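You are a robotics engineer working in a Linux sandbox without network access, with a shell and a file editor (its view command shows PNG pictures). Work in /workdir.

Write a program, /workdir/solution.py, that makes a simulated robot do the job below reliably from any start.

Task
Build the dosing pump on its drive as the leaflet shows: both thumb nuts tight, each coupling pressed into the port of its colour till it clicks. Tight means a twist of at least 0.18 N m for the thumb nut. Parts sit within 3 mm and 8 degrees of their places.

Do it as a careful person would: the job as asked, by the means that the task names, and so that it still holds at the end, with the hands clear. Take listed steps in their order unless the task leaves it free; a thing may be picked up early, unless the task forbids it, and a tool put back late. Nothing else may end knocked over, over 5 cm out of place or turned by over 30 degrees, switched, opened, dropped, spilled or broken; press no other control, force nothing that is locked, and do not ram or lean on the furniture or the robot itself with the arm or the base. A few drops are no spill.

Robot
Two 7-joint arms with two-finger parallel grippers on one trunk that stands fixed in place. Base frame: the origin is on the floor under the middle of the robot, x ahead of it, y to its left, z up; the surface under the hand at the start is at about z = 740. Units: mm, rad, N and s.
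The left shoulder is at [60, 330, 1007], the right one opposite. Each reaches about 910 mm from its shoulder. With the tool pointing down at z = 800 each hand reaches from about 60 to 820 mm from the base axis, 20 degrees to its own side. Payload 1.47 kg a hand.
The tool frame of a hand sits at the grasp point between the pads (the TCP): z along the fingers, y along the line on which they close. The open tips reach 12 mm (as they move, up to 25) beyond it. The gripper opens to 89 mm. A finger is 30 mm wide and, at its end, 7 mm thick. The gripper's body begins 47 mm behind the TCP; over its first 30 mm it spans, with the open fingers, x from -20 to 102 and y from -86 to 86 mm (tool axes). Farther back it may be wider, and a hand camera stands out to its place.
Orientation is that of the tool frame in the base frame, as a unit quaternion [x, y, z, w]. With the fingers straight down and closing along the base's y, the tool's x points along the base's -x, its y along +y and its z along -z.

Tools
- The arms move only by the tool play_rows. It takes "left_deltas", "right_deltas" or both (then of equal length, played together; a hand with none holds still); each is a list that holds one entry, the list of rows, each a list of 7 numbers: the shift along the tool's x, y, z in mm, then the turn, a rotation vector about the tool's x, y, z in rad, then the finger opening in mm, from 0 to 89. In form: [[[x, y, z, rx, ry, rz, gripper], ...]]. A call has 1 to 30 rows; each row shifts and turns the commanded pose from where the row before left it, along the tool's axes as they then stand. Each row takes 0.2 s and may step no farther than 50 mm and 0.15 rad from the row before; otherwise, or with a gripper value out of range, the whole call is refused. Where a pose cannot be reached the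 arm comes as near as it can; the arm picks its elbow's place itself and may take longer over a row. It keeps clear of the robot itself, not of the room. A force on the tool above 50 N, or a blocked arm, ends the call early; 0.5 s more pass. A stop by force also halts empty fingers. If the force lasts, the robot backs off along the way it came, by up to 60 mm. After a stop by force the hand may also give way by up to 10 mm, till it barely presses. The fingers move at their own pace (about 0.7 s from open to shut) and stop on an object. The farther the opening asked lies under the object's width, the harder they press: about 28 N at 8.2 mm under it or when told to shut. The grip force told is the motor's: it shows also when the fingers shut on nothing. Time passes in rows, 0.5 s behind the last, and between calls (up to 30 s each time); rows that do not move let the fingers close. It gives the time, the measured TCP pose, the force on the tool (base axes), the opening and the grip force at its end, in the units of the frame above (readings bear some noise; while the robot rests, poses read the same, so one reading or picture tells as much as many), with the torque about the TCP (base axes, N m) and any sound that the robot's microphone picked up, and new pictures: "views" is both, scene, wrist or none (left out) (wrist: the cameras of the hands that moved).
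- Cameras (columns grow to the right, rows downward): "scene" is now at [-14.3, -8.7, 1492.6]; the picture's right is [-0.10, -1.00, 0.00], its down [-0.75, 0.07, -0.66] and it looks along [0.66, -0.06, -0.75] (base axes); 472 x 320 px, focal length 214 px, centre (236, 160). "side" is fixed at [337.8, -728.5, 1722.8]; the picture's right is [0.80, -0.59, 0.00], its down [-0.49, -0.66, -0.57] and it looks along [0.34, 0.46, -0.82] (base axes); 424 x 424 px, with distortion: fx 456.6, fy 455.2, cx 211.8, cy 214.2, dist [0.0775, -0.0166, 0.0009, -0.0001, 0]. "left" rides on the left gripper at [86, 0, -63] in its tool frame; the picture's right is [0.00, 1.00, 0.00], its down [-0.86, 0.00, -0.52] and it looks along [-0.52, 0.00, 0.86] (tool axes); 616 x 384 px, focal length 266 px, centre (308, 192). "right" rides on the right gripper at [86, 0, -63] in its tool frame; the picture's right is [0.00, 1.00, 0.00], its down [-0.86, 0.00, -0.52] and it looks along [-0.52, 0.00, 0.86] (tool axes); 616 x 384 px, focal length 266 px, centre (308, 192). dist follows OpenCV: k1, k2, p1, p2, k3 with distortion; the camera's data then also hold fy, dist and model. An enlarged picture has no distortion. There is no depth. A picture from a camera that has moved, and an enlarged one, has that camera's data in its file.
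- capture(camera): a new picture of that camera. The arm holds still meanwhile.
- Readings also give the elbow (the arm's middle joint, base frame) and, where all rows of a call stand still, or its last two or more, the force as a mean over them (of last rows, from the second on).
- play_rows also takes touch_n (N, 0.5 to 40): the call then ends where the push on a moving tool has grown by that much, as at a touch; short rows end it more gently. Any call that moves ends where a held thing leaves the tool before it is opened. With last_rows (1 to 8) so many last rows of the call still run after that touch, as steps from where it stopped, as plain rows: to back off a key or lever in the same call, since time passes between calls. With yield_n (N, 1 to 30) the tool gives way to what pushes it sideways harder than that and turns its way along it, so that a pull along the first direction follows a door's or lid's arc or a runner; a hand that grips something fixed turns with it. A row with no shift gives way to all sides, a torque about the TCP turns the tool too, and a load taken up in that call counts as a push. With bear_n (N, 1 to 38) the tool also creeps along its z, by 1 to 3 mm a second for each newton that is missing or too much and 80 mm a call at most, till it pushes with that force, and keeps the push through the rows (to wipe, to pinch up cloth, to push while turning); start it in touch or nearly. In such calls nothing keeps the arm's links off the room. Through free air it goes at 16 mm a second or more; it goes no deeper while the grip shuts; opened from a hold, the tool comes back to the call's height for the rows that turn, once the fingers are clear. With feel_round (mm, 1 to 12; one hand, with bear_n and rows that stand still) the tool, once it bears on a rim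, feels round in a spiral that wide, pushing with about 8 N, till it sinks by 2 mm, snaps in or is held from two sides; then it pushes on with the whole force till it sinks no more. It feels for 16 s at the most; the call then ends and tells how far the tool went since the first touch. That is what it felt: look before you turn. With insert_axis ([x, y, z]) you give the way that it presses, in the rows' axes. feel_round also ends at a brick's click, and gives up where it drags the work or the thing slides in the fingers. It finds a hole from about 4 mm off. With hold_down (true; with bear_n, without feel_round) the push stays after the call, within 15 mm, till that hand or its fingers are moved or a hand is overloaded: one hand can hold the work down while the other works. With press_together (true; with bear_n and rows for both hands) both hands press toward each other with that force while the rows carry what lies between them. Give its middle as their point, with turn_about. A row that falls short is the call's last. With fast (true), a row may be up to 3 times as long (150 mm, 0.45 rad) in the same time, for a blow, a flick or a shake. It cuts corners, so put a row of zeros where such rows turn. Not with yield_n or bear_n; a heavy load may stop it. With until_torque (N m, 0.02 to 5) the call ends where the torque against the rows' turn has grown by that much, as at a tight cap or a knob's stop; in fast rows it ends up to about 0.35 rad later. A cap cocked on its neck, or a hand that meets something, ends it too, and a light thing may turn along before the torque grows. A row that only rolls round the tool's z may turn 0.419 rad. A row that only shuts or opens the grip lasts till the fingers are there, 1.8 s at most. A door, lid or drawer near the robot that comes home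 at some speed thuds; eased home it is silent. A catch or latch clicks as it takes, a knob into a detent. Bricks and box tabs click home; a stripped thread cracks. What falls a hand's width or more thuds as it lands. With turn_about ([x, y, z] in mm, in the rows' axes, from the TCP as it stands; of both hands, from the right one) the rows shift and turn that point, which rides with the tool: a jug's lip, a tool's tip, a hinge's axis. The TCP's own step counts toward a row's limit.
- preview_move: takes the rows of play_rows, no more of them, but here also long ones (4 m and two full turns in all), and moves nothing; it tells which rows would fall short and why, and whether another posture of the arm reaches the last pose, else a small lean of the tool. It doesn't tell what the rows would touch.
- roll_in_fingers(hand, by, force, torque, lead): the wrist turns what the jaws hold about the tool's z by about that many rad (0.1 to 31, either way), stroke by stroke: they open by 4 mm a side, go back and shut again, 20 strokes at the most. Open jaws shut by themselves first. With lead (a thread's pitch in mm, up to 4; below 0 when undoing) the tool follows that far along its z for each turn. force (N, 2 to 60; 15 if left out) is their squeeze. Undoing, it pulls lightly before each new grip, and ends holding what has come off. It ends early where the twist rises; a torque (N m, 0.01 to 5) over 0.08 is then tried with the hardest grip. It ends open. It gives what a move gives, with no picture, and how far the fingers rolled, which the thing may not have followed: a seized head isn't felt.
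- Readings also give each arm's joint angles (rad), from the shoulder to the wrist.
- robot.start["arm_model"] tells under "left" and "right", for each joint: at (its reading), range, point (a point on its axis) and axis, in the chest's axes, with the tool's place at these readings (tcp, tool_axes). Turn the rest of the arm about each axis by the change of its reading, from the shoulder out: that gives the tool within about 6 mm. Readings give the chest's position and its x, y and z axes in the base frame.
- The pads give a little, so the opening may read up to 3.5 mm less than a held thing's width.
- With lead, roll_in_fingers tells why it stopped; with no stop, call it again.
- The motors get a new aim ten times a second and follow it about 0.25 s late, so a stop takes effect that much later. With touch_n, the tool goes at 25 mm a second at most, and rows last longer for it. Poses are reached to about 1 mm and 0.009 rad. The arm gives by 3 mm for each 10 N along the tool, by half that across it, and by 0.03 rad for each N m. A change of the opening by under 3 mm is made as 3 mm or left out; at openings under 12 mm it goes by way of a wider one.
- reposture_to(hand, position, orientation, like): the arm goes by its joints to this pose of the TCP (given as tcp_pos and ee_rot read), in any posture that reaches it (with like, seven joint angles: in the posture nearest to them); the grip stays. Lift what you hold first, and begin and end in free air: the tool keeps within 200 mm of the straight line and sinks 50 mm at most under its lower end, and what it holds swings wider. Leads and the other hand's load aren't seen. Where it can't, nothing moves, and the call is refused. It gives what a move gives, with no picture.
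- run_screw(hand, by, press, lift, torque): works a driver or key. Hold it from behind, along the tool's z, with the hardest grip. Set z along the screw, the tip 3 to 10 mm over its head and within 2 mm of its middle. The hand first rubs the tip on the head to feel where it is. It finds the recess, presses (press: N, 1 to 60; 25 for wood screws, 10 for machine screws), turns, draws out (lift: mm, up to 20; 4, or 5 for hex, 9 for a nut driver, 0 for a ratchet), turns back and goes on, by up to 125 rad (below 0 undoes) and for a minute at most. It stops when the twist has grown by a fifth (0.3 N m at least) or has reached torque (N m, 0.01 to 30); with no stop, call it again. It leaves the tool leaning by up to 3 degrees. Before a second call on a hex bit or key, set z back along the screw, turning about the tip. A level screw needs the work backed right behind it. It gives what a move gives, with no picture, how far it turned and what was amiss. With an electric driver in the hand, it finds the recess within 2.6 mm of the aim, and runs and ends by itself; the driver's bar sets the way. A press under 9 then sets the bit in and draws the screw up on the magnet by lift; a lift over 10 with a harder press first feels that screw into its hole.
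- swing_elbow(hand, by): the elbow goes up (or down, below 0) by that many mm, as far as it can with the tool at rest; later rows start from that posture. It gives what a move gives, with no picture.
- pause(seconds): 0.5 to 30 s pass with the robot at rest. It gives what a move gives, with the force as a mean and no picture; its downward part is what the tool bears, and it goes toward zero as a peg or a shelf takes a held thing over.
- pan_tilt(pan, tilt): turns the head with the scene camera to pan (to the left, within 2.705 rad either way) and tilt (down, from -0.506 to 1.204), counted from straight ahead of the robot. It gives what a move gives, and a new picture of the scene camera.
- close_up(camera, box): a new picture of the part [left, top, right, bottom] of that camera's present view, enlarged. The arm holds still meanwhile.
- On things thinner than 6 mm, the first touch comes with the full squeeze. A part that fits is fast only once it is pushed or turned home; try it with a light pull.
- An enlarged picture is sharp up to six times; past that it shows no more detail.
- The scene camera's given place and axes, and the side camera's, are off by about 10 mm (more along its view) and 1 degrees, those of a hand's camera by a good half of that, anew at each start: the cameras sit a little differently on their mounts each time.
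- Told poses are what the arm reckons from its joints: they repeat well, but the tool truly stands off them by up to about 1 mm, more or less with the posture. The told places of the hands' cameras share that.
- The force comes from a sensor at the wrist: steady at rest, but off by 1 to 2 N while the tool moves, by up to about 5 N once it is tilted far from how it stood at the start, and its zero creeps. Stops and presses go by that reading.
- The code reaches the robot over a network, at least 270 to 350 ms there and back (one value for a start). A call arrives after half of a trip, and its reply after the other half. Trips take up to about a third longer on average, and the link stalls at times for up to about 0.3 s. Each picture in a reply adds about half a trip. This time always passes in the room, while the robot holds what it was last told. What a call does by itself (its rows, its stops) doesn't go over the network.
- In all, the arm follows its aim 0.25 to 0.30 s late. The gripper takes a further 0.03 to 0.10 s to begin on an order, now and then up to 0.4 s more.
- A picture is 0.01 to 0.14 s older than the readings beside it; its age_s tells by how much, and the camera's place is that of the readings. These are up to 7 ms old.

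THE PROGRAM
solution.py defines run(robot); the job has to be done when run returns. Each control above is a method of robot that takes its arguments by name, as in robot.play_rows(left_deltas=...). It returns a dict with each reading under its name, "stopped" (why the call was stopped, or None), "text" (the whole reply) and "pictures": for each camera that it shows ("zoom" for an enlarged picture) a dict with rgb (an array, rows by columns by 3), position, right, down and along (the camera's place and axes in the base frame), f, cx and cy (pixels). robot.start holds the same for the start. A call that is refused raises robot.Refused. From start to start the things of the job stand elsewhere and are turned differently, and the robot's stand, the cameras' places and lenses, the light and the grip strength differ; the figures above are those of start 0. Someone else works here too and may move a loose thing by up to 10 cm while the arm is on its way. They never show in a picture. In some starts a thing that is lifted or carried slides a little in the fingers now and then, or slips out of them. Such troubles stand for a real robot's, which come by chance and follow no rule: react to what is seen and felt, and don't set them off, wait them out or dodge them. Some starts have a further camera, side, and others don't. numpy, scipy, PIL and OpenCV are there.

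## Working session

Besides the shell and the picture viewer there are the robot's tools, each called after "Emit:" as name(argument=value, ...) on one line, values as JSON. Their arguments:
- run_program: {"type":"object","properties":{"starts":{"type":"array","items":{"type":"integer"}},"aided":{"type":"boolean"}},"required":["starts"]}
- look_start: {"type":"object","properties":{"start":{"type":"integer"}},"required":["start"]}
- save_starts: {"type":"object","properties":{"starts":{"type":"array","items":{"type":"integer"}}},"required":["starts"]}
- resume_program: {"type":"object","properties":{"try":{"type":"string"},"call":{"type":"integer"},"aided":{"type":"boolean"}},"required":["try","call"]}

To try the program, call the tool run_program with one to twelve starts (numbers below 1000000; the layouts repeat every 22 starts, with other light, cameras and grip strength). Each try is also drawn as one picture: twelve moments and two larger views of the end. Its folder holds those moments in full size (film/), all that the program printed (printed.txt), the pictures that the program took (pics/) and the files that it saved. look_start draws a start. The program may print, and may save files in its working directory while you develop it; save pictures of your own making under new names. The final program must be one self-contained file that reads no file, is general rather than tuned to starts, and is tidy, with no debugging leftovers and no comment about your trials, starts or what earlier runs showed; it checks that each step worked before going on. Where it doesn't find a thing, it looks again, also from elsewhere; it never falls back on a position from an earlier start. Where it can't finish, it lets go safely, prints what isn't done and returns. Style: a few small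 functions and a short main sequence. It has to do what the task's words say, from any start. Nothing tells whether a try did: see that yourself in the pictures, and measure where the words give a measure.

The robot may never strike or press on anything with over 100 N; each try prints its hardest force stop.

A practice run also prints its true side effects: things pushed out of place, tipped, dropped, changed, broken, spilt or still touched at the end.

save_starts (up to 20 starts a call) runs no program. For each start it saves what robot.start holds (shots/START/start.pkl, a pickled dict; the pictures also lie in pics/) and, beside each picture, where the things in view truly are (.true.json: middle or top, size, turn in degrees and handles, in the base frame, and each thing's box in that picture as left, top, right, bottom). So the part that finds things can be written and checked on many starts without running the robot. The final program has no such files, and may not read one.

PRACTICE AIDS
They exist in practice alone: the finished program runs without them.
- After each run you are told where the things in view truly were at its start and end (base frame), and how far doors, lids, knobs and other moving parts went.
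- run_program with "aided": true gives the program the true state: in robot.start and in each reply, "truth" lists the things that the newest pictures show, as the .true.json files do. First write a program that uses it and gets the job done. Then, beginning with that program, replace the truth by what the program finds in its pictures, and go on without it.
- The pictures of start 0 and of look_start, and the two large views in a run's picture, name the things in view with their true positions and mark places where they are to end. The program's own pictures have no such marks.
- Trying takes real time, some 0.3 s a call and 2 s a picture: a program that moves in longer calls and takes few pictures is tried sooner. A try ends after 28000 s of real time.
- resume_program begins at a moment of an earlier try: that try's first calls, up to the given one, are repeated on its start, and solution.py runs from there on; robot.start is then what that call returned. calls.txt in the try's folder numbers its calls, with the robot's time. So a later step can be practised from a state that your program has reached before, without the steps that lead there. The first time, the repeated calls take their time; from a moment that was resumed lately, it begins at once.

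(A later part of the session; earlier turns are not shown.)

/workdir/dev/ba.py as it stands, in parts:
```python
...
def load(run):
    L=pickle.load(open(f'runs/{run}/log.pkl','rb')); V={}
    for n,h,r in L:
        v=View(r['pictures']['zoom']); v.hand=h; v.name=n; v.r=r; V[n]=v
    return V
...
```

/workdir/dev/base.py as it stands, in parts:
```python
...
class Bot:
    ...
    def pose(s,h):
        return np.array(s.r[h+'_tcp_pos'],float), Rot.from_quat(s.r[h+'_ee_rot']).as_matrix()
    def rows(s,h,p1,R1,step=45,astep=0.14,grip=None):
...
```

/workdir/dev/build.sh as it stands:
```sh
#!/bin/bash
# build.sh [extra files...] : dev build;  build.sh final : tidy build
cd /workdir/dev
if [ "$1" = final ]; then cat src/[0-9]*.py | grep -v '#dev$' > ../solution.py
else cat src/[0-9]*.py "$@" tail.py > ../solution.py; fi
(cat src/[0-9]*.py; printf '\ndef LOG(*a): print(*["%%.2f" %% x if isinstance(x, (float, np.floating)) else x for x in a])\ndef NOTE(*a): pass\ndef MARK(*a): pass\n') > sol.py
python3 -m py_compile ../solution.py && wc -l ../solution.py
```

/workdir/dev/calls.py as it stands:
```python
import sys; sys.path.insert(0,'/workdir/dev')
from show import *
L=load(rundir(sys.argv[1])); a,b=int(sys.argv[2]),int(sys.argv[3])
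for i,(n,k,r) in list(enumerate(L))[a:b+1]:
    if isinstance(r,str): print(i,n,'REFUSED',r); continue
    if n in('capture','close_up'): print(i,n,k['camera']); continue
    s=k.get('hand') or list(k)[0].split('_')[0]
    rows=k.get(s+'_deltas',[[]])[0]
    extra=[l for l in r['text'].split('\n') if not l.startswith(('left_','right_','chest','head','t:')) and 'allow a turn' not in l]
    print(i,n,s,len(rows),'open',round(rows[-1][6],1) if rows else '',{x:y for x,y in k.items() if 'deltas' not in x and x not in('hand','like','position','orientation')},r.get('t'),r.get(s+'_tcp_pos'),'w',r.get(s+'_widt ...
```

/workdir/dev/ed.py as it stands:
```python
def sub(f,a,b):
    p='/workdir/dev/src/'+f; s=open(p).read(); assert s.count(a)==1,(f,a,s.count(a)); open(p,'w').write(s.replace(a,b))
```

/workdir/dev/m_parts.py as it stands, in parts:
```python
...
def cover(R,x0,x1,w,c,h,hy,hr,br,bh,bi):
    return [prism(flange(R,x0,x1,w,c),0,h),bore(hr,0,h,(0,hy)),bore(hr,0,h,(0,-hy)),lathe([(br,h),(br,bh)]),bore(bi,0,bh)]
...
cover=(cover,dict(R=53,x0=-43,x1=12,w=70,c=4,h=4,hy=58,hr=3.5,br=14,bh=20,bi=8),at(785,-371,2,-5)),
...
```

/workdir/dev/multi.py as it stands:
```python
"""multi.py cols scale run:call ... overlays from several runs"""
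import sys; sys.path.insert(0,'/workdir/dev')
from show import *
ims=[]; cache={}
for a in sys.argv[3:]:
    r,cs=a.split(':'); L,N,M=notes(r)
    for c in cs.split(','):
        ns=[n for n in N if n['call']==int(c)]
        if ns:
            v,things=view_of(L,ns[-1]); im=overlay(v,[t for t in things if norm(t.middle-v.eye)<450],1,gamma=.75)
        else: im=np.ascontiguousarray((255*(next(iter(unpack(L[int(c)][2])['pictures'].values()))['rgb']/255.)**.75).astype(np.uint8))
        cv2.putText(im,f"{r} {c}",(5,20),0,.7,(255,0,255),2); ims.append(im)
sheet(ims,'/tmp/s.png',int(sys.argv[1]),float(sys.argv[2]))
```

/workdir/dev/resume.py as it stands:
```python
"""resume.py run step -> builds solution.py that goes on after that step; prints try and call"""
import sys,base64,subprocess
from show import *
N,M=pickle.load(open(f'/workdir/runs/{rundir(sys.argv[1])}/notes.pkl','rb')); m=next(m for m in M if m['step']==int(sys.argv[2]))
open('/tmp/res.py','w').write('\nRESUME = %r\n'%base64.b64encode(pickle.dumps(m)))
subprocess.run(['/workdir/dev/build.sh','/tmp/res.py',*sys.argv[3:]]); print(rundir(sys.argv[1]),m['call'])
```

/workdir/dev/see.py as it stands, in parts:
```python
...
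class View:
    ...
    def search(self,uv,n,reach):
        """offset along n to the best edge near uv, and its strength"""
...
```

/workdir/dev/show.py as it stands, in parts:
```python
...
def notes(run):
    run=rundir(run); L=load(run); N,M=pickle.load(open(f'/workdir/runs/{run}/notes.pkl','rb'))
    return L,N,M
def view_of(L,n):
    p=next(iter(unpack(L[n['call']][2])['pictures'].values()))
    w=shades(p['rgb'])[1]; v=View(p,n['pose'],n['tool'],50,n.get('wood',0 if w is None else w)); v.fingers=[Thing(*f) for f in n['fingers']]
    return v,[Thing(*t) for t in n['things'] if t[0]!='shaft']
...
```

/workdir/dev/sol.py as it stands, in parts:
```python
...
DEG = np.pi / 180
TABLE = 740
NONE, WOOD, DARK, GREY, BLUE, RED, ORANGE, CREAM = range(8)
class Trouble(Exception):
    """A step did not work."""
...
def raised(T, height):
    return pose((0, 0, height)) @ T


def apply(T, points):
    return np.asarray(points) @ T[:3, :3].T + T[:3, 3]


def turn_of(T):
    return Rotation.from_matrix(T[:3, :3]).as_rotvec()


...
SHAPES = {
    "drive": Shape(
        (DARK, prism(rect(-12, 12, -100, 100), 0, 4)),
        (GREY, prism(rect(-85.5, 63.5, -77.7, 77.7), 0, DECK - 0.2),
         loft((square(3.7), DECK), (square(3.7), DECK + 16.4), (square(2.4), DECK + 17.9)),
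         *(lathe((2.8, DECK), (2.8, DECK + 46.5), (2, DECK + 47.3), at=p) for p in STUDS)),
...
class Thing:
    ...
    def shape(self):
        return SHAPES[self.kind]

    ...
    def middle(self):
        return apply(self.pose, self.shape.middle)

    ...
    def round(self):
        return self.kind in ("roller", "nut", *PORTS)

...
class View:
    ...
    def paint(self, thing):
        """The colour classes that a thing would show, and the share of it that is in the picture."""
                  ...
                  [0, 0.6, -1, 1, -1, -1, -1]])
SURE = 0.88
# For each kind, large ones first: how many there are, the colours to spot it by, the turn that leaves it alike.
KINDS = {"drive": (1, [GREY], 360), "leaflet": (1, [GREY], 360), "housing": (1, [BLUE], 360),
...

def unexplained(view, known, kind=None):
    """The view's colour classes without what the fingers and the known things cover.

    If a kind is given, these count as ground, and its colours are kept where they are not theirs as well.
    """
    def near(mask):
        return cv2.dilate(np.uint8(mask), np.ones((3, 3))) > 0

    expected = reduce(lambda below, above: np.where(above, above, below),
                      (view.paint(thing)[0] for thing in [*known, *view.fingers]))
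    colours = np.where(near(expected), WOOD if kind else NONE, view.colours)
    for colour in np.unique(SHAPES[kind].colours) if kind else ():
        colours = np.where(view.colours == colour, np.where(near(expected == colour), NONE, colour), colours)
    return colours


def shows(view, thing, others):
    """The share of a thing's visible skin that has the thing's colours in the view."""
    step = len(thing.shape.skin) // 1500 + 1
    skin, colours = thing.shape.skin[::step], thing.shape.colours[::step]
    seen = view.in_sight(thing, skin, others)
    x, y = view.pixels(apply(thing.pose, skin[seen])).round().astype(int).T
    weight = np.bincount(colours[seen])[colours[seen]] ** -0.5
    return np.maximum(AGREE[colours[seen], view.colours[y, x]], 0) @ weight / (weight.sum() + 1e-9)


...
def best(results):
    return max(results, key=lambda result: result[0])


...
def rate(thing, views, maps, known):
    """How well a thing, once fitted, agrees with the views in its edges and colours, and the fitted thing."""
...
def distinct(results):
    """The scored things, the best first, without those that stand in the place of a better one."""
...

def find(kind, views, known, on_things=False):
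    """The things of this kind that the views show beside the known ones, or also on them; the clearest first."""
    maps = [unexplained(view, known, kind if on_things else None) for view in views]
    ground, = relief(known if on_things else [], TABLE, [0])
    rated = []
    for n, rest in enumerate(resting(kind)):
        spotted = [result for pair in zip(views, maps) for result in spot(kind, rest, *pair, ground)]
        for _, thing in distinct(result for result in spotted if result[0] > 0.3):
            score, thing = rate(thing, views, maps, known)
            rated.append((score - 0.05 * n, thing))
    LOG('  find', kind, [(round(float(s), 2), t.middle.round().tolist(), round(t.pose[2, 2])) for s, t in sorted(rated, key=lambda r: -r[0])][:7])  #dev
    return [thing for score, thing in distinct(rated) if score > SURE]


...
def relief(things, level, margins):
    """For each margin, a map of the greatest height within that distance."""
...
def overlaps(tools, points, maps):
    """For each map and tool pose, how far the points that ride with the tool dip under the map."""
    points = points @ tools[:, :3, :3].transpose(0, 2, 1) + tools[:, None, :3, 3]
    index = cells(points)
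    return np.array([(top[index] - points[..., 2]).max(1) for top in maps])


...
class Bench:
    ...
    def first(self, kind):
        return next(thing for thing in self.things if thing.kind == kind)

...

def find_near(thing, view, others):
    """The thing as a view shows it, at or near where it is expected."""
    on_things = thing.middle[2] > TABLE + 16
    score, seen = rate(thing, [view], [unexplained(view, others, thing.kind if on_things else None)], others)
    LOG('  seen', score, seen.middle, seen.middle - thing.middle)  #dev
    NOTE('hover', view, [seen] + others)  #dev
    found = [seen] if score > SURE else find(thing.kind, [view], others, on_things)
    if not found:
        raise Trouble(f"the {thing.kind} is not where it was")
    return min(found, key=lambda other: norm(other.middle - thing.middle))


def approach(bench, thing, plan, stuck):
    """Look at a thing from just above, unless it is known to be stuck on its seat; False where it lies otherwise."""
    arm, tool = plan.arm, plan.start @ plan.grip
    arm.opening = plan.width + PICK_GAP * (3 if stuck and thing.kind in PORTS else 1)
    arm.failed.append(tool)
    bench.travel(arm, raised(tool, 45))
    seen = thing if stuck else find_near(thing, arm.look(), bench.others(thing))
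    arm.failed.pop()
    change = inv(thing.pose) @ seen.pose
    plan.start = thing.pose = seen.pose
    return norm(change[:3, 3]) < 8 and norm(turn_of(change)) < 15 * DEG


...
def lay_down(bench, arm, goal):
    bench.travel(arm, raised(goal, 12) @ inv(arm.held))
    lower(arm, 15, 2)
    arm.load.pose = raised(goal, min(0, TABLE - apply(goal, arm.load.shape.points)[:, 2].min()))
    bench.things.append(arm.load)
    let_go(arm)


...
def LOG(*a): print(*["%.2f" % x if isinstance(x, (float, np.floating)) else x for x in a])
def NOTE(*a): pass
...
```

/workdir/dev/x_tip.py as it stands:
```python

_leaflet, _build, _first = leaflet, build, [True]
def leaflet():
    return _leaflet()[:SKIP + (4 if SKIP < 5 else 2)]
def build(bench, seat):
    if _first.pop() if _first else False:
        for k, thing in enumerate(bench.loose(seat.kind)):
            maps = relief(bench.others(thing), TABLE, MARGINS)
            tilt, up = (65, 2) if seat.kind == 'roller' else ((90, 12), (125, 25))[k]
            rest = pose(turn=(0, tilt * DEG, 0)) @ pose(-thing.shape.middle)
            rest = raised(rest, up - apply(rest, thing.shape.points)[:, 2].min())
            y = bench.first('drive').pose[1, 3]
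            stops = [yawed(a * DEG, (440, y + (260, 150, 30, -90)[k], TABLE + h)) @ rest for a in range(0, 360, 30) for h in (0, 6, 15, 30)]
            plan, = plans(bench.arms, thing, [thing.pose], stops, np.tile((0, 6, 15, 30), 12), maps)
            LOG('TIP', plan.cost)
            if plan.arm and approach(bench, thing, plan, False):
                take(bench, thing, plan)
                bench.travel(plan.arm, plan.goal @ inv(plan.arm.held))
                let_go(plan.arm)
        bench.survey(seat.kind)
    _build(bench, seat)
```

View /tmp/s.png

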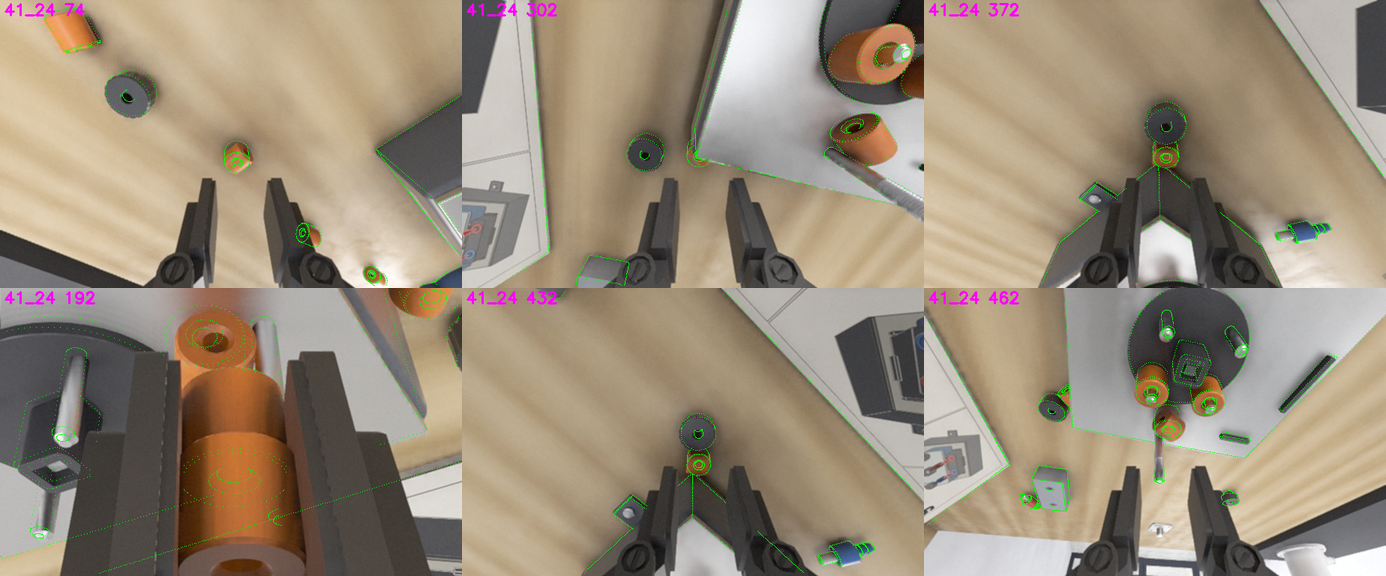

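```bash
cd /workdir/dev; cat > /tmp/e.py <<'E'
from ed import sub
s=open('src/4_find.py').read()
a=s.index('def unexplained'); b=s.index('def shows')
s=s[:a]+'''def unexplained(view, known, kind=None):
    """The view's colour classes without what the fingers and the known things cover.

    If a kind is given, the pump's parts count as ground, and its colours are kept where they are not theirs too.
    """
    def painted(things):
        return reduce(lambda below, above: np.where(above, above, below), (view.paint(thing)[0] for thing in things))

    def near(mask):
        return cv2.dilate(np.uint8(mask), np.ones((3, 3))) > 0

    colours, ground = view.colours, [thing for thing in known if kind and thing.kind != "leaflet"]
    if ground:
        expected = painted(ground)
        colours = np.where(near(expected), WOOD, colours)
        for colour in np.unique(SHAPES[kind].colours):
            colours = np.where(view.colours == colour, np.where(near(expected == colour), NONE, colour), colours)
    return np.where(near(painted(thing for thing in [*known, *view.fingers] if thing not in ground)), NONE, colours)


'''+s[b:]
open('src/4_find.py','w').write(s)
sub('4_find.py','''def find(kind, views, known, on_things=False):
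    """The things of this kind that the views show beside the known ones, or also on them; the clearest first."""
''','''def candidates(kind, views, known, on_things):
    """What might be a thing of this kind beside the known ones, or also on them, with its score."""
''')
sub('4_find.py','''    return [thing for score, thing in distinct(rated) if score > SURE]
''','''    return rated


def find(kind, views, known, on_things=False):
    """The further things of this kind that the views show, the clearest first."""
    return [thing for score, thing in distinct(candidates(kind, views, known, on_things)) if score > SURE]


def find_near(thing, view, others):
    """The thing as a view shows it; weaker evidence will do where it is expected."""
    on_things = thing.middle[2] > TABLE + 16
    score, seen = rate(thing, [view], [unexplained(view, others, thing.kind if on_things else None)], others)
    LOG('  seen', score, seen.middle, seen.middle - thing.middle)  #dev
    rated = [(score + 0.1, seen), *(candidates(thing.kind, [view], others, on_things) if score < PLAIN else ())]
    score, seen = best((score + 0.25 * (norm(seen.middle - thing.middle) < 6), seen) for score, seen in rated)
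    NOTE('hover', view, [seen] + others)  #dev
    if score < SURE:
        raise Trouble(f"the {thing.kind} is not where it was")
    return seen
''')
sub('4_find.py','SURE = 0.88\n','SURE, PLAIN = 0.88, 1.4\n')
s=open('src/6_job.py').read()
a=s.index('def find_near'); b=s.index('def approach')
open('src/6_job.py','w').write(s[:a]+s[b:])
sub('6_job.py','''    arm.load.pose = raised(goal, min(0, TABLE - apply(goal, arm.load.shape.points)[:, 2].min()))
''','''    gap = -overlaps(goal[None], arm.load.shape.points, relief(bench.things, TABLE, [0])).item()
    arm.load.pose = raised(goal, -max(gap, 0))
''')
E
PYTHONPATH=. python3 /tmp/e.py; ./build.sh; cd ..; grep -h ' seen ' runs/03[1-9]*/dev.txt | awk '{print $3}' | sort -n | tr '\n' ' '; cat > /tmp/t6.py <<'E'
import sys,time; sys.path.insert(0,'/workdir/dev')
from show import *
import sol
sol.LOG=lambda *a:None
L,N,M=notes('41_24')
for n in N:
    if n['tag']=='hover':
        v,things=view_of(L,n); t,o=things[0],things[1:]
        c=sorted(candidates('roller',[v],o,t.middle[2]>760),key=lambda r:-r[0])
        print(n['call'],'lying' if t.lying else 'up',[(round(float(s),2),'l' if x.lying else 'u') for s,x in c if norm(x.middle-t.middle)<10],end=' | ')
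E
OMP_NUM_THREADS=1 python3 /tmp/t6.py
```

```text
1531 ../solution.py
-0.90 -0.70 -0.64 -0.63 -0.51 -0.39 -0.36 -0.26 -0.25 -0.25 -0.12 -0.06 -0.04 0.01 0.06 0.16 0.47 0.55 0.62 0.69 0.70 0.70 0.73 0.74 0.79 0.98 1.01 1.03 1.05 1.05 1.07 1.12 1.16 1.19 1.22 1.28 1.28 1.29 1.30 1.30 1.31 1.31 1.31 1.32 1.32 1.32 1.33 1.33 1.33 1.35 1.36 1.37 1.39 1.39 1.40 1.40 1.40 1.40 1.40 1.40 1.41 1.41 1.42 1.42 1.42 1.42 1.43 1.43 1.44 1.44 1.45 1.45 1.45 1.45 1.45 1.46 1.47 1.47 1.47 1.47 1.47 1.48 1.48 1.48 1.49 1.49 1.50 1.50 1.50 1.50 1.50 1.51 1.51 1.51 1.51 1.53 1.55 1.55 1.55 1.55 1.56 1.56 1.56 1.56 1.56 1.57 1.57 1.58 1.58 1.59 1.59 1.59 1.59 1.60 1.60 1.60 1.60 1.60 1.61 1.61 1.61 1.61 1.61 1.62 1.62 1.62 1.62 1.63 1.63 1.63 1.64 1.64 1.64 1.64 1.64 1.64 1.65 1.65 1.65 1.65 1.66 1.66 1.66 1.66 1.66 1.66 1.66 1.67 1.68 1.69 1.69 1.69 1.70 1.71 1.75 5 up [(1.59, 'u'), (1.12, 'l')] | 17 up [(1.55, 'u'), (1.12, 'l')] | 29 up [(1.49, 'u'), (1.21, 'l')] | 42 up [(1.54, 'u'), (1.14, 'l')] | 74 up [(1.45, 'l'), (1.0, 'u')] | 107 lying [(1.43, 'l'), (1.33, 'u')] | 120 lying [(1.52, 'l'), (1.3, 'u')] | 132 lying [(1.52, 'l'), (1.45, 'u')] | 145 lying [(1.49, 'l'), (1.39, 'u')] | 186 up [] | 188 up [(0.93, 'u'), (0.88, 'l')] | 229 up [(1.02, 'l'), (1.0, 'u')] | 270 up [(1.23, 'u'), (0.85, 'l')] | 285 up [(1.19, 'u'), (1.02, 'l')] | 302 up [(0.7, 'l'), (0.56, 'u')] | 332 up [(1.21, 'l'), (0.83, 'u')] | 342 lying [(1.17, 'l'), (0.78, 'u')] | 372 up [(0.78, 'l'), (0.55, 'u')] | 402 up [(0.64, 'u'), (0.6, 'l')] | 432 up [(0.83, 'l'), (0.7, 'u')] | 462 up [(1.42, 'l'), (0.94, 'u')] | 
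```

```bash
cd /workdir/dev; cat > /tmp/e.py <<'E'
from ed import sub
sub('4_find.py','SURE, PLAIN = 0.88, 1.4\n','SURE = 0.88\n')
sub('4_find.py','*(candidates(thing.kind, [view], others, on_things) if score < PLAIN else ())]','*candidates(thing.kind, [view], others, on_things)]')
E
PYTHONPATH=. python3 /tmp/e.py; ./build.sh; cd ..; ls runs/0[23]*/log.pkl | tr '\n' ' '; cat > /tmp/t6.py <<'E'
import sys,time; sys.path.insert(0,'/workdir/dev')
from show import *
import sol
sol.LOG=lambda *a:None
for f in sorted(glob.glob('/workdir/runs/0[23]*/log.pkl')):
  r=f.split('/')[-2]
  if r<'028': continue
  L,N,M=notes(r); o_=[]; tm=0;k=0
  for n in N:
    if n['tag']=='hover':
        v,things=view_of(L,n); t,o=things[0],things[1:]; t0=time.time(); k+=1
        s=rate(t,[v],[unexplained(v,o)],o)[0]
        try:
            x=find_near(t,v,o); c=inv(t.pose)@x.pose; tm=max(tm,time.time()-t0)
            if norm(c[:3,3])>1 or norm(turn_of(c))>.05: o_.append((n['call'],t.kind,round(float(s),2),round(float(norm(x.middle-t.middle)),1),round(norm(turn_of(c))/DEG)))
        except Trouble: o_.append((n['call'],t.kind,round(float(s),2),'lost'))
  print(r,k,round(tm,1),o_)
E
OMP_NUM_THREADS=1 python3 /tmp/t6.py
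```

```text
1531 ../solution.py
runs/021_start1/log.pkl runs/022_start1/log.pkl runs/023_start1/log.pkl runs/024_start1/log.pkl runs/025_start1/log.pkl runs/026_start13/log.pkl runs/026_start16/log.pkl runs/026_start17/log.pkl runs/026_start18/log.pkl runs/026_start19/log.pkl runs/026_start20/log.pkl runs/028_start16/log.pkl runs/029_start13/log.pkl runs/029_start18/log.pkl runs/029_start19/log.pkl runs/029_start20/log.pkl runs/030_start3/log.pkl runs/031_start19/log.pkl runs/032_start24/log.pkl runs/032_start26/log.pkl runs/036_start22/log.pkl runs/037_start22/log.pkl runs/038_start22/log.pkl 028_start16 13 2.1 []
029_start13 15 1.7 []
029_start18 16 2.2 [(332, 'outlet coupling', -0.24, 7.8, 2)]
029_start19 0 0 []
029_start20 6 2.0 [(290, 'roller', 0.79, 1.3, 177)]
030_start3 4 0.3 [(12, 'inlet coupling', 0.45, 9.1, 13), (56, 'outlet coupling', -0.17, 7.8, 2)]
031_start19 16 2.0 [(102, 'roller', -0.25, 82.5, 0), (262, 'inlet coupling', -0.04, 7.5, 1)]
032_start24 17 2.3 [(34, 'rotor', -0.76, 80.3, 92), (240, 'inlet coupling', 0.45, 4.4, 1), (281, 'outlet coupling', -0.19, 8.1, 1)]
032_start26 15 2.0 [(34, 'rotor', 1.46, 0.2, 8), (312, 'inlet coupling', 0.16, 7.0, 2)]
036_start22 2 0.2 []
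037_start22 2 0.2 []
038_start22 3 0.2 [(53, 'inlet coupling', -0.65, 68.3, 20)]
```

```bash
cd /workdir/dev; python3 resume.py 32_24 0 x_tip.py
```

```text
1554 ../solution.py
032_start24 50
```

Emit:
resume_program(try="032_start24", call=50)

```text
start 24: the program ran to its end; ended at 679 s after 168 calls; force stops 0; side effects: none; picture: runs/042_start24/film.png
truly, at the start (base frame, mm): pump rotor middle [576.0, 47.0, 753.0], turned 179.0 degrees; pump roller middle [564.0, 147.0, 748.0], turned 25.0 degrees; pump roller middle [479.0, -50.0, 748.0], turned 80.0 degrees; pump roller middle [652.0, 0.0, 748.0], turned -41.0 degrees; pump roller middle [566.0, 110.0, 748.0], turned 93.0 degrees; rotor plate middle [506.0, 263.0, 750.0], turned 176.0 degrees; pump housing middle [530.0, -366.0, 753.0], turned -23.0 degrees; tube cassette middle [513.0, -543.0, 752.0], turned -80.0 degrees; pump cover middle [818.0, -450.0, 750.0], turned -179.0 degrees; thumb nut middle [437.0, 72.0, 749.0], turned -135.0 degrees; thumb nut middle [703.0, -57.0, 749.0], turned -95.0 degrees; inlet coupling middle [716.0, -234.0, 748.0], turned -26.0 degrees; outlet coupling middle [764.0, 178.0, 748.0], turned 116.0 degrees; coupling holder middle [720.0, 120.0, 751.0], turned -90.0 degrees
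truly, at the end (base frame, mm): pump rotor middle [610.0, -159.0, 808.0], turned 180.0 degrees; pump roller middle [626.0, -176.0, 807.0], turned -75.0 degrees; pump roller middle [593.0, -143.0, 807.0], turned 27.0 degrees; pump roller middle [626.0, -144.0, 807.0], turned 0.0 degrees; pump roller middle [593.0, -176.0, 807.0], turned -28.0 degrees; rotor plate middle [506.0, 263.0, 750.0], turned 176.0 degrees; pump housing middle [530.0, -366.0, 753.0], turned -23.0 degrees; tube cassette middle [513.0, -543.0, 752.0], turned -80.0 degrees; pump cover middle [818.0, -450.0, 750.0], turned -179.0 degrees; thumb nut middle [437.0, 72.0, 749.0], turned -135.0 degrees; thumb nut middle [703.0, -57.0, 749.0], turned -95.0 degrees; inlet coupling middle [716.0, -234.0, 748.0], turned -26.0 degrees; outlet coupling middle [764.0, 178.0, 748.0], turned 116.0 degrees
calls 169 cpu 137
```

```bash
cd /workdir; cat > dev/d.sh <<'E'
#!/bin/bash
# d.sh RUNDIR from to : condensed dev.txt
awk -v a=${2:-0} -v b=${3:-99999} '{n=substr($1,2)+0} n>=a&&n<=b' /workdir/runs/$1*/dev.txt | grep -v 'seat \|find holder\|miss \|inspect edges 0.[01]\|change' | sed 's/\(load [^]]*\][^]]*\]\).*/\1/; s/  */ /g; s/\.0,/,/g; s/\.0\]/]/g; s/\(seated [^ ]*\).*/\1/; s/\(\.[0-9]\)[0-9]\([] ]\)/\1\2/g' | cut -c1-${W:-110}
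E
chmod +x dev/d.sh; dev/d.sh 042 70 | grep 'cost\|seated\|pushed\|feel\|inspect'; cd dev; python3 resume.py 32_24 8 x_tip.py
```

```text
[71] roller [450.3 -7.1 747.9] left cost 9.4 width 18 lean 10.0 relay
[82] roller [584.9 -95.6 801.1] right cost 1.2 width 18 lean 0.0 direct
[96] seated -0.48
[100] inspect edges 0.5 colours 0.9 height 1.91
[100] roller [445.7 108.2 748. ] right cost 6.5 width 18 lean 10.0 direct
[111] seated 2.24
[117] inspect edges 0.5 colours 0.9 height -0.14
[117] roller [ 433.7 -123.0 746.5] left cost 8.3 width 18 lean 0.0 direct
[131] seated 0.55
[140] inspect edges 0.5 colours 0.9 height 0.03
[140] roller [ 438.8 -246.5 748.0] right cost 13.6 width 18 lean 10.0 relay
[151] roller [584.8 -96.0 800.7 ] right cost 3.0 width 18 lean 10.0 direct
[162] seated 0.54
[166] inspect edges 0.5 colours 0.9 height 2.03
1554 ../solution.py
032_start24 175
```

Emit:
resume_program(try="032_start24", call=175)

```text
start 24: the program ran to its end; ended at 2042 s after 657 calls; force stops 0; side effects: pump nut on the floor; picture: runs/043_start24/film.png
truly, at the start (base frame, mm): pump rotor middle [576.0, 47.0, 753.0], turned 179.0 degrees; pump roller middle [564.0, 147.0, 748.0], turned 25.0 degrees; pump roller middle [479.0, -50.0, 748.0], turned 80.0 degrees; pump roller middle [652.0, 0.0, 748.0], turned -41.0 degrees; pump roller middle [566.0, 110.0, 748.0], turned 93.0 degrees; rotor plate middle [506.0, 263.0, 750.0], turned 176.0 degrees; pump housing middle [530.0, -366.0, 753.0], turned -23.0 degrees; tube cassette middle [513.0, -543.0, 752.0], turned -80.0 degrees; pump cover middle [818.0, -450.0, 750.0], turned -179.0 degrees; thumb nut middle [437.0, 72.0, 749.0], turned -135.0 degrees; thumb nut middle [703.0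, -57.0, 749.0], turned -95.0 degrees; inlet coupling middle [716.0, -234.0, 748.0], turned -26.0 degrees; outlet coupling middle [764.0, 178.0, 748.0], turned 116.0 degrees; coupling holder middle [720.0, 120.0, 751.0], turned -90.0 degrees
truly, at the end (base frame, mm): pump rotor middle [610.0, -160.0, 808.0], turned 177.0 degrees; pump roller middle [625.0, -176.0, 807.0], turned -69.0 degrees; pump roller middle [627.0, -145.0, 807.0], turned 92.0 degrees; pump roller middle [593.0, -175.0, 807.0], turned 72.0 degrees; pump roller middle [595.0, -143.0, 807.0], turned -2.0 degrees; rotor plate middle [611.0, -159.0, 826.0], turned 177.0 degrees; pump housing middle [615.0, -159.0, 809.0], turned -90.0 degrees; tube cassette middle [595.0, -159.0, 807.0], turned -90.0 degrees; pump cover middle [615.0, -159.0, 832.0], turned -90.0 degrees; thumb nut middle [610.0, -102.0, 835.0], turned -20.0 degrees; thumb nut middle [-193.0, 2181.0, 13.0], turned -68.0 degrees; inlet coupling middle [716.0, -234.0, 748.0], turned -26.0 degrees; outlet coupling middle [764.0, 178.0, 748.0], turned 116.0 degrees
nut, try 1: the nut does not sit in its place
nut, try 2: the nut does not sit in its place
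nut, try 1: cannot find the nut
nut, try 2: cannot find the nut
nut, try 3: cannot find the nut
nut, try 4: cannot find the nut
nut, try 5: cannot find the nut
nut, try 6: cannot find the nut
nut, try 7: cannot find the nut
nut, try 8: cannot find the nut
Stopped: gave up on the nut. Not done: nut.
calls 658 cpu 257
```

```bash
cd /workdir; dev/d.sh 043 0 150 | grep -v 'find .*let'; python3 dev/show.py 43 10-75 4 0.55
```

```text
[0] TIP 19.81
[5] seen 1.5 [703.5 -56.6 746.9] [-0.3 0.5 0.1]
[5] find nut [(1.48, [702, -57, 748], 1), (1.11, [701, -58, 752], 0), (1.11, [707, -57, 749], -1)]
[7] grip 25.6 25.7 [-0.1 -0.2 0.9]
[9] load 0.4 [-0.4 0.1 1.3] [ 0.3 1.0 -0.0]
[12] TIP inf
[31] find nut [(1.12, [437, 68, 748], 1), (0.97, [437, 69, 749], -1), (0.91, [439, 68, 753], 0), (0.44, [675, 
[31] find nut [(0.89, [427, 89, 753], 0), (0.87, [429, 88, 748], 1), (0.76, [434, 68, 769], 0), (0.76, [427, 9
[32] nut [437.3 67.8 747.8] right cost 1.1 width 25.7 lean 0.0 direct
[35] seen 1.3 [435.7 68.3 747.8] [-1.6 0.4 0. ]
[35] find nut [(1.33, [436, 69, 748], 1), (1.02, [434, 72, 753], 0), (0.98, [437, 64, 749], -1), (0.42, [216, 
[37] grip 25.9 25.7 [ 0.3 -0.2 0.8]
[39] load 0.5 [ 0.4 -0.2 -0.1] [-0.1 1.9 -0. ]
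[42] load 0.5 [ 1.4 -0.0 -0.7] [ 0.2 -1.1 -0.0]
[44] lower 14.2 left 10.2 [ 0.3 -0.1 0.9] True
[44] seated 13.84
[45] pushed 13.4 [-0.4 0.1 11.6]
[46] feel 8.1 [-0.1 -0.1 0.9] ['t: 585.2', "right joints allow a turn about the tool's z of: [3.665, -3.316]",
[51] TROUBLE the nut does not sit in its place
[62] find nut []
[81] find nut [(1.1, [685, 104, 748], 1), (1, [686, 104, 752], 0), (0.97, [428, 91, 752], 0), (0.94, [684, 107
[82] nut [684.7 104.2 748.3] left cost 3.0 width 25.7 lean 10.0 direct
[84] seen 0.8 [683.2 105.9 748.3] [-1.5 1.7 0.0]
[84] find nut [(1.34, [683, 102, 753], 0), (0.84, [683, 106, 748], 1), (0.71, [680, 105, 748], -1)]
[84] nut [427.9 90.5 752.2] right cost 3.8 width 25.7 lean 0.0 direct
[89] seen 1.0 [425.0 90.0 752.2] [-2.9 -0.4 -0.0]
[89] find nut [(0.99, [424, 91, 748], 1), (0.98, [428, 91, 753], 0), (0.9, [421, 89, 748], -1)]
[91] grip 25.9 25.7 [ 0.1 -0.1 0.8]
[93] load 0.1 [-2.2 -0.1 -4.1] [ 0.4 1.1 -0. ]
[96] load 0.2 [0.0 0.4 0.2] [ 0.4 1.3 -0. ]
[98] lower 15.0 left 10.6 [0.3 1.1 0.7] True
[98] seated 13.58
[99] pushed 13.4 [ 1.8 2.8 10.6]
[100] feel -2.7 [-0.3 1.1 1.3] ['t: 720.8', "right joints allow a turn about the tool's z of: [1.396, -5.411]"
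[107] TROUBLE the nut does not sit in its place
[135] find nut [(1.11, [684, 105, 748], 1), (0.98, [685, 103, 753], 0), (0.9, [684, 107, 750], -1), (0.57, [66
[135] find nut [(0.55, [686, -164, 807], 0), (0.54, [686, 100, 769], 0), (0.53, [686, 100, 765], 1), (0.51, [6
28
```

View /tmp/s.png

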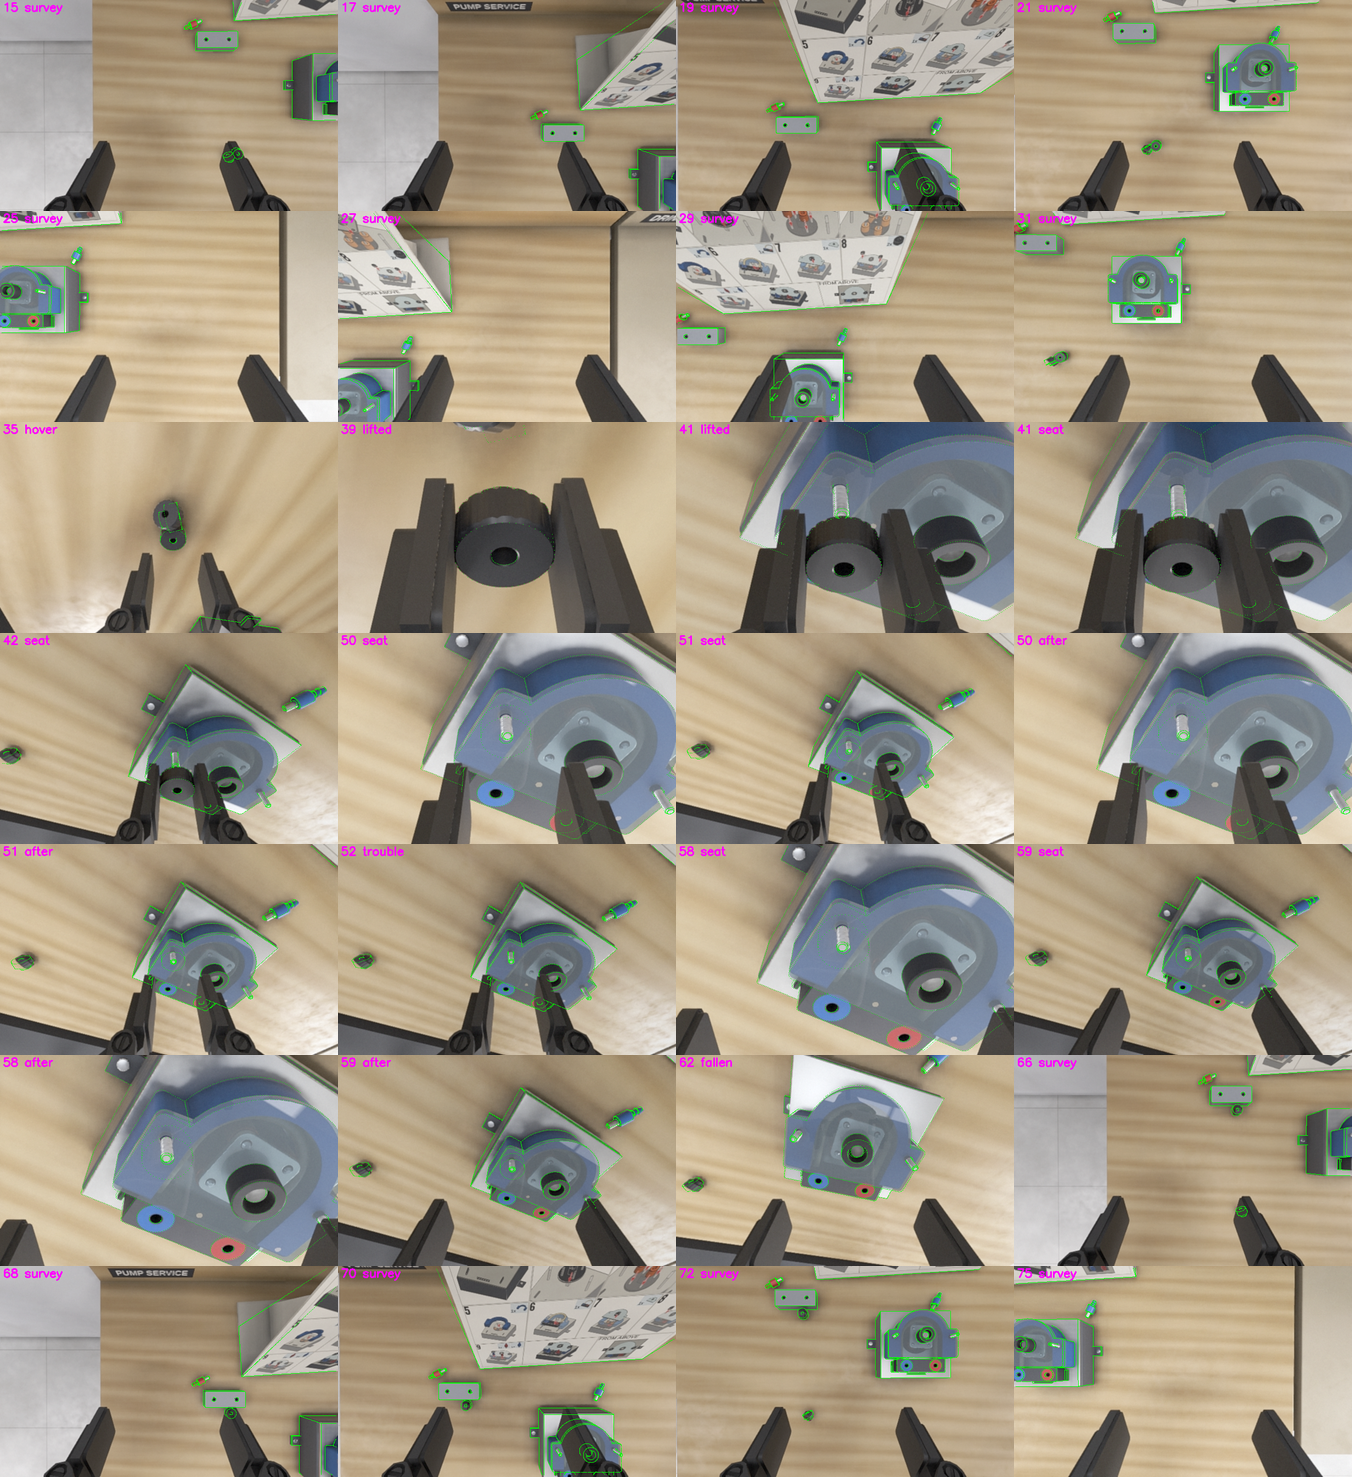

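```bash
cd /workdir; awk '{n=substr($1,2)+0} (n>=39&&n<=51)||(n>=93&&n<=101)' runs/043*/dev.txt | cut -c1-420 | sed "s/\"right joints[^\"]*\"//"; python3 dev/calls.py 43_24 43 49 | cut -c1-250; cat dev/feels.py; python3 dev/multi.py 2 1 43_24:41,93,95,89
```

```text
[39]   load 0.51 [ 0.4  -0.26 -0.13] [-0.17  1.96 -0.  ] [0.51 0.48 0.5  0.46 0.48 0.5  0.46]
[42]   load 0.55 [ 1.46 -0.06 -0.79] [ 0.26 -1.14 -0.01] [0.54 0.51 0.54 0.55 0.52 0.54 0.55]
[42]   seat drive 0.35 [-0.16  0.79  0.88] [ 0.5   0.09 -0.17]
[42]   change [ 1.45 -0.34 -2.7 ] [0.02 1.05 0.35]
[43]   miss [ 0.37 -0.22  0.75] False
[44]   lower 14.24 left 10.24 [ 0.3 -0.1  0.9] True
[44]   seated 13.84 [ 0.23  0.55  0.2   1.58 -0.13  1.04 -0.04]
[45]   pushed 13.43 [-0.4  0.1 11.6]
[46]   feel 8.13 [-0.1 -0.1  0.9] ['t: 585.2', , 'the right tool went since the first touch: [2.2, 1.2, -5.4]', 'stopped in row 3 (right hand): it sank and bears again, or is held from two sides; the commanded pose is now the measured one']
[51]   seat drive 0.35 [ 0.51 -0.71 -0.05] [ 0.84  0.42 -0.13]
[51]   inspect edges 0.08 colours 0.61 height -1.67
[51] TROUBLE the nut does not sit in its place
[93]   load 0.16 [-2.29 -0.12 -4.15] [ 0.4   1.11 -0.  ] [0.09 0.12 0.15 0.16 0.15 0.15 0.12]
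[96]   load 0.26 [0.03 0.44 0.27] [ 0.4   1.32 -0.  ] [0.19 0.19 0.26 0.25 0.14 0.2  0.24]
[96]   change [-0.05 -0.29 -0.24] [ 0.1 -1.5  0.3]
[97]   miss [ 0.53  0.65 -0.05] False
[98]   lower 15.07 left 10.60 [0.3 1.1 0.7] True
[98]   seated 13.58 [ 1.06  1.04 -0.31  1.37 -1.09  1.62  2.36]
[99]   pushed 13.44 [ 1.8  2.8 10.6]
[100]   feel -2.72 [-0.3  1.1  1.3] ['t: 720.8', , 'the right tool went since the first touch: [-9.2, 6.5, -15.7]', 'stopped in row 3 (right hand): it sank and bears again, or is held from two sides; the commanded pose is now the measured one']
43 play_rows right 2 open 16.7 {'touch_n': 3} 570.2 [612.3, -99.0, 875.1] w 25.9 g 22.7 F [0.2, -0.3, 0.2]  []
44 play_rows right 10 open 16.7 {'touch_n': 4} 572.3 [613.0, -98.6, 871.7] w 25.9 g 22.9 F [0.3, -0.1, 0.9]  ["stopped in row 6 (right hand): the force on the tool changed by as much as was asked; the commanded pose now lies on the row's line, as far
45 play_rows right 12 open 16.7 {'bear_n': 12, 'insert_axis': [0.015063711485055656, -0.0022164861399662063, 0.9998840791739242], 'yield_n': 1} 575.6 [614.1, -98.0, 871.3] w 25.9 g 22.9 F [-0.4, 0.1, 11.6]  []
46 play_rows right 3 open 16.7 {'bear_n': 12, 'insert_axis': [0.0117102010061297, -0.005172555078317039, 0.9999180545756524], 'feel_round': 4} 585.2 [616.4, -97.0, 866.0] w 25.9 g 27.0 F [-0.1, -0.1, 0.9]  ['the right tool went since the first touch:
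47 reposture_to right 0 open  {} 586.4 [616.5, -97.0, 866.0] w 25.9 g 27.3 F [0.1, -0.3, 0.7]  []
48 play_rows right 3 open 31.9 {} 588.1 [616.5, -96.9, 866.1] w 31.7 g 0.1 F [0.2, -0.2, 0.2]  ['heard: thud']
49 play_rows right 12 open 31.9 {'touch_n': 4} 591.4 [617.4, -97.2, 911.0] w 31.7 g 0.1 F [0.2, 0.0, 0.3]  []
import sys,glob,re
for run in sys.argv[1:]:
  for d in sorted(glob.glob(f'/workdir/runs/{int(run):03d}_start*')):
    T=open(d+'/dev.txt').read().split('\n'); out=[]
    for l in T:
        m=re.search(r'\] (\S+( coupling)?) \[.* (left|right) cost (\S+) width (\S+) lean (\S+) (\S+)',l)
        if m: kind=m[1]
        m=re.search(r'seated (\S+)',l)
        if m: s=m[1]
        m=re.search(r'\[(\d+)\]   feel (\S+) \[(.*?)\] .*first touch: \[(.*?)\]',l)
        if m: print(f"{d[-11:]:11s} {m[1]:4s}{kind[:7]:8s} first {s:6s} after {m[2]:6s} F [{m[3]:16s}] went [{m[4]:18s}]", 'sank' if 'it sank' in l else l[l.rfind("', '"):][:90] if 'stopped' in l else 'timeout')
```

View /tmp/s.png

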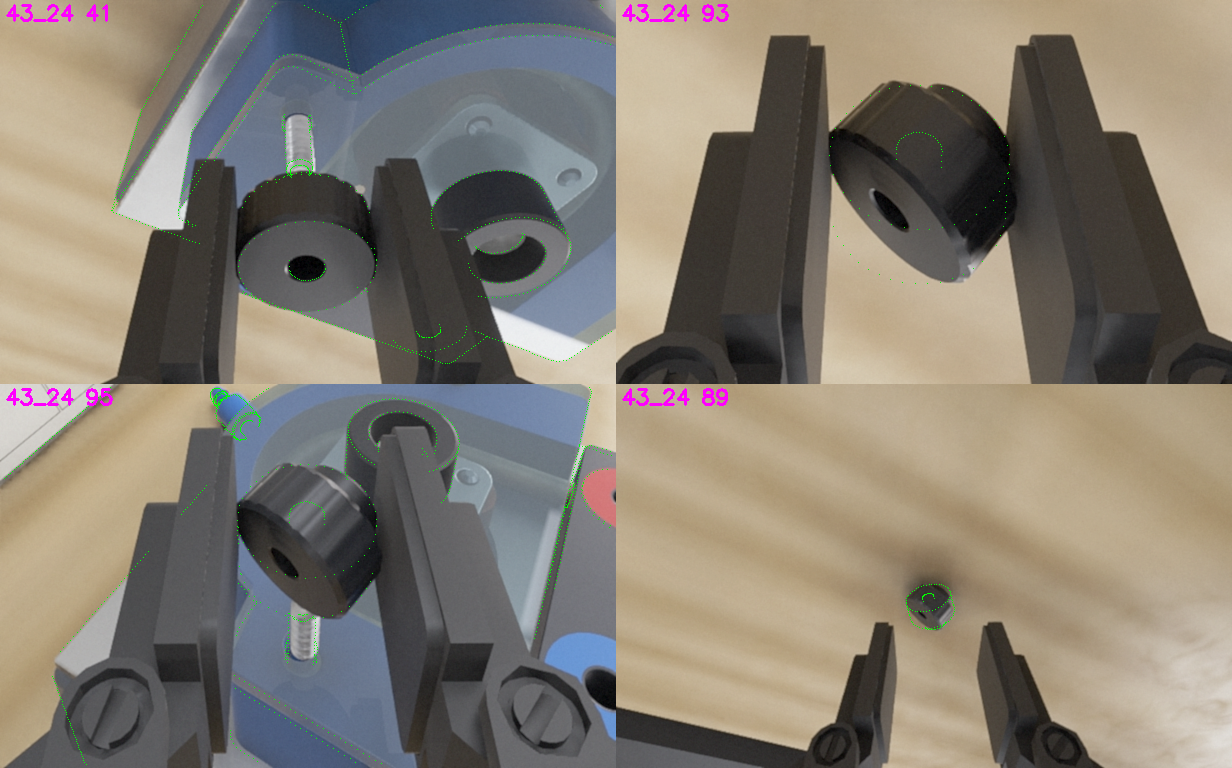

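```bash
cd /workdir; cat > dev/nuts.py <<'E'
import sys,glob,re; sys.path.insert(0,'/workdir/dev')
from show import *
K=sys.argv[2] if len(sys.argv)>2 else 'nut'
for d in sorted(glob.glob('/workdir/runs/0*_start*')):
    r=d.split('/')[-1]
    if r<'%03d'%int(sys.argv[1]): continue
    try: T=open(d+'/dev.txt').read().split('\n')
    except: continue
    try: L=load(r)
    except: L=None
    kind=None;o=''
    for l in T:
        m=re.search(r'\] (\S+( coupling)?) \[.* (left|right) cost (\S+) width (\S+) lean (\S+) (\S+)',l)
        if m:
            if o: print(o)
            kind=m[1]; arm=m[3]; o=f'{r[1:3]}_{r[9:]} {arm[0]} lean {m[6][:-3]:2s}' if K in kind else ''; done=False
        if not kind or K not in kind or done: continue
        m=re.search(r' load (\S+) \[(.*?)\] \[(.*?)\]',l)
        if m: v=m[2].split(); o+=f' L({float(v[0]):.1f} {float(v[2]):.1f} {float(m[3].split()[1]):.0f})'
        m=re.search(r'seat drive (\S+)',l)
        if m and 'seated' not in o and ' s' not in o: o+=f' S{m[1]}'
        m=re.search(r'\[(\d+)\]   miss \[(.*?)\]',l)
        if m: c0=int(m[1]); miss=np.array(m[2].split(),float)
        m=re.search(r'\[(\d+)\]   (seated|pushed|feel) (\S+)',l)
        if m:
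            o+=f' {m[2][0]}{float(m[3]):.1f}'
            if L:
                a,b=L[c0][2],L[int(m[1])][2]; Rm=Rotation.from_quat(a[arm+'_ee_rot']).as_matrix(); dv=np.subtract(b[arm+'_tcp_pos'],a[arm+'_tcp_pos'])-miss; dv[2]=0
                o+='[%.1f %.1f]'%tuple((Rm.T@dv)[:2])
        if 'inspect' in l or 'TROUBLE' in l: done=True
    if o: print(o)
E
python3 dev/nuts.py 26
```

```text
28_16 r lean 0  L(-0.8 0.6 2) L(1.4 -0.5 -1) S0.34 s6.4[0.3 -0.9]
28_16 l lean 15 L(0.2 1.4 3) L(1.1 -1.6 0) S0.44 s13.2[0.2 0.1] f5.7[-1.4 -0.3]
29_13 r lean 0  L(-1.1 1.9 3) L(0.8 -0.0 0) S0.41 s15.0[1.6 -0.2] f7.5[0.9 0.4]
29_13 l lean 30 L(-0.3 -1.1 0) L(0.3 1.2 2) S0.39 s12.4[0.6 -0.6] f5.2[-0.3 -0.4]
29_17 l lean 0  L(-0.8 1.0 2) L(1.6 -1.5 -1) S0.44 s13.3 f5.2
29_17 r lean 0  L(-0.1 0.4 2) L(1.4 -0.5 -1) S0.34 s13.5 f5.7
29_18 l lean 0  L(-0.5 0.6 2) L(1.0 -0.6 -0) S0.38 s6.0[-0.5 -0.3]
29_18 r lean 0  L(0.0 0.2 2) L(0.4 0.4 0) S0.33 s7.2[-0.1 -0.2]
29_3 l lean 0  L(-0.8 1.2 2) L(0.4 -0.5 0) S0.41 s7.0
29_3 l lean 10 L(0.0 0.1 3) L(0.8 -0.3 -0) S0.43 s7.1
31_19 l lean 0  L(-1.3 0.8 2) L(1.2 -0.6 -0) S0.37 s5.3[-0.2 -0.1]
31_19 l lean 25 L(0.4 -2.9 0) L(0.2 0.9 1) S0.48 s3.3[-0.3 0.6]
32_20 l lean 0  L(-0.9 1.2 2) L(0.4 -0.1 1) S0.42 s7.5
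32_20 l lean 15 L(0.1 0.8 3) L(1.5 -1.4 -0) S0.43 s13.1 f5.0
32_21 r lean 0  L(-1.3 1.0 2) L(0.2 0.3 0) S0.35 s5.7
32_21 l lean 30 L(0.2 -1.5 1) L(0.2 1.0 1) S0.32 s5.1
32_22 r lean 0  L(0.7 -1.0 0) L(-0.7 1.2 1) S0.43 s13.3 f6.0
32_22 r lean 10 L(0.5 0.2 1) L(-0.4 0.7 1) S0.46 s5.5
32_24 r lean 0  L(-0.2 0.6 2) L(0.7 -0.1 -0) S0.37 s12.8[-0.2 -0.0] f5.9[-1.2 0.1]
32_24 r lean 10 L(-0.2 1.7 3) L(0.8 -1.0 -0) S0.40 s4.9[-0.4 -0.1]
32_26 l lean 0  L(-1.2 1.2 2) L(-0.0 -0.4 0) S0.32 s6.2[0.7 -0.1]
32_26 l lean 10 L(-0.8 1.4 3) L(0.7 -1.4 -0) S0.33 s5.8[-0.3 0.6]
39_25 l lean 0  L(-0.9 2.0 3) L(-0.1 0.0 1) S0.38 s11.1 p7.7
39_25 l lean 10 L(0.1 0.9 3) L(0.4 -0.6 0) S0.38 s9.2 p6.7
43_24 r lean 0  L(0.4 -0.1 2) L(1.5 -0.8 -1) S0.35 s13.8[0.6 -0.4] p13.4[1.8 -0.3] f8.1[4.3 -0.1]
43_24 l lean 10
43_24 r lean 0  L(-2.3 -4.2 1) L(0.0 0.3 1) s13.6[-0.0 0.2] p13.4[-0.0 0.0] f-2.7[-0.4 4.5]
43_24 l lean 10
43_24 l lean 10 L(0.3 -0.1 3) L(1.2 -0.7 -0) S0.49 s6.3[0.2 0.2]
```

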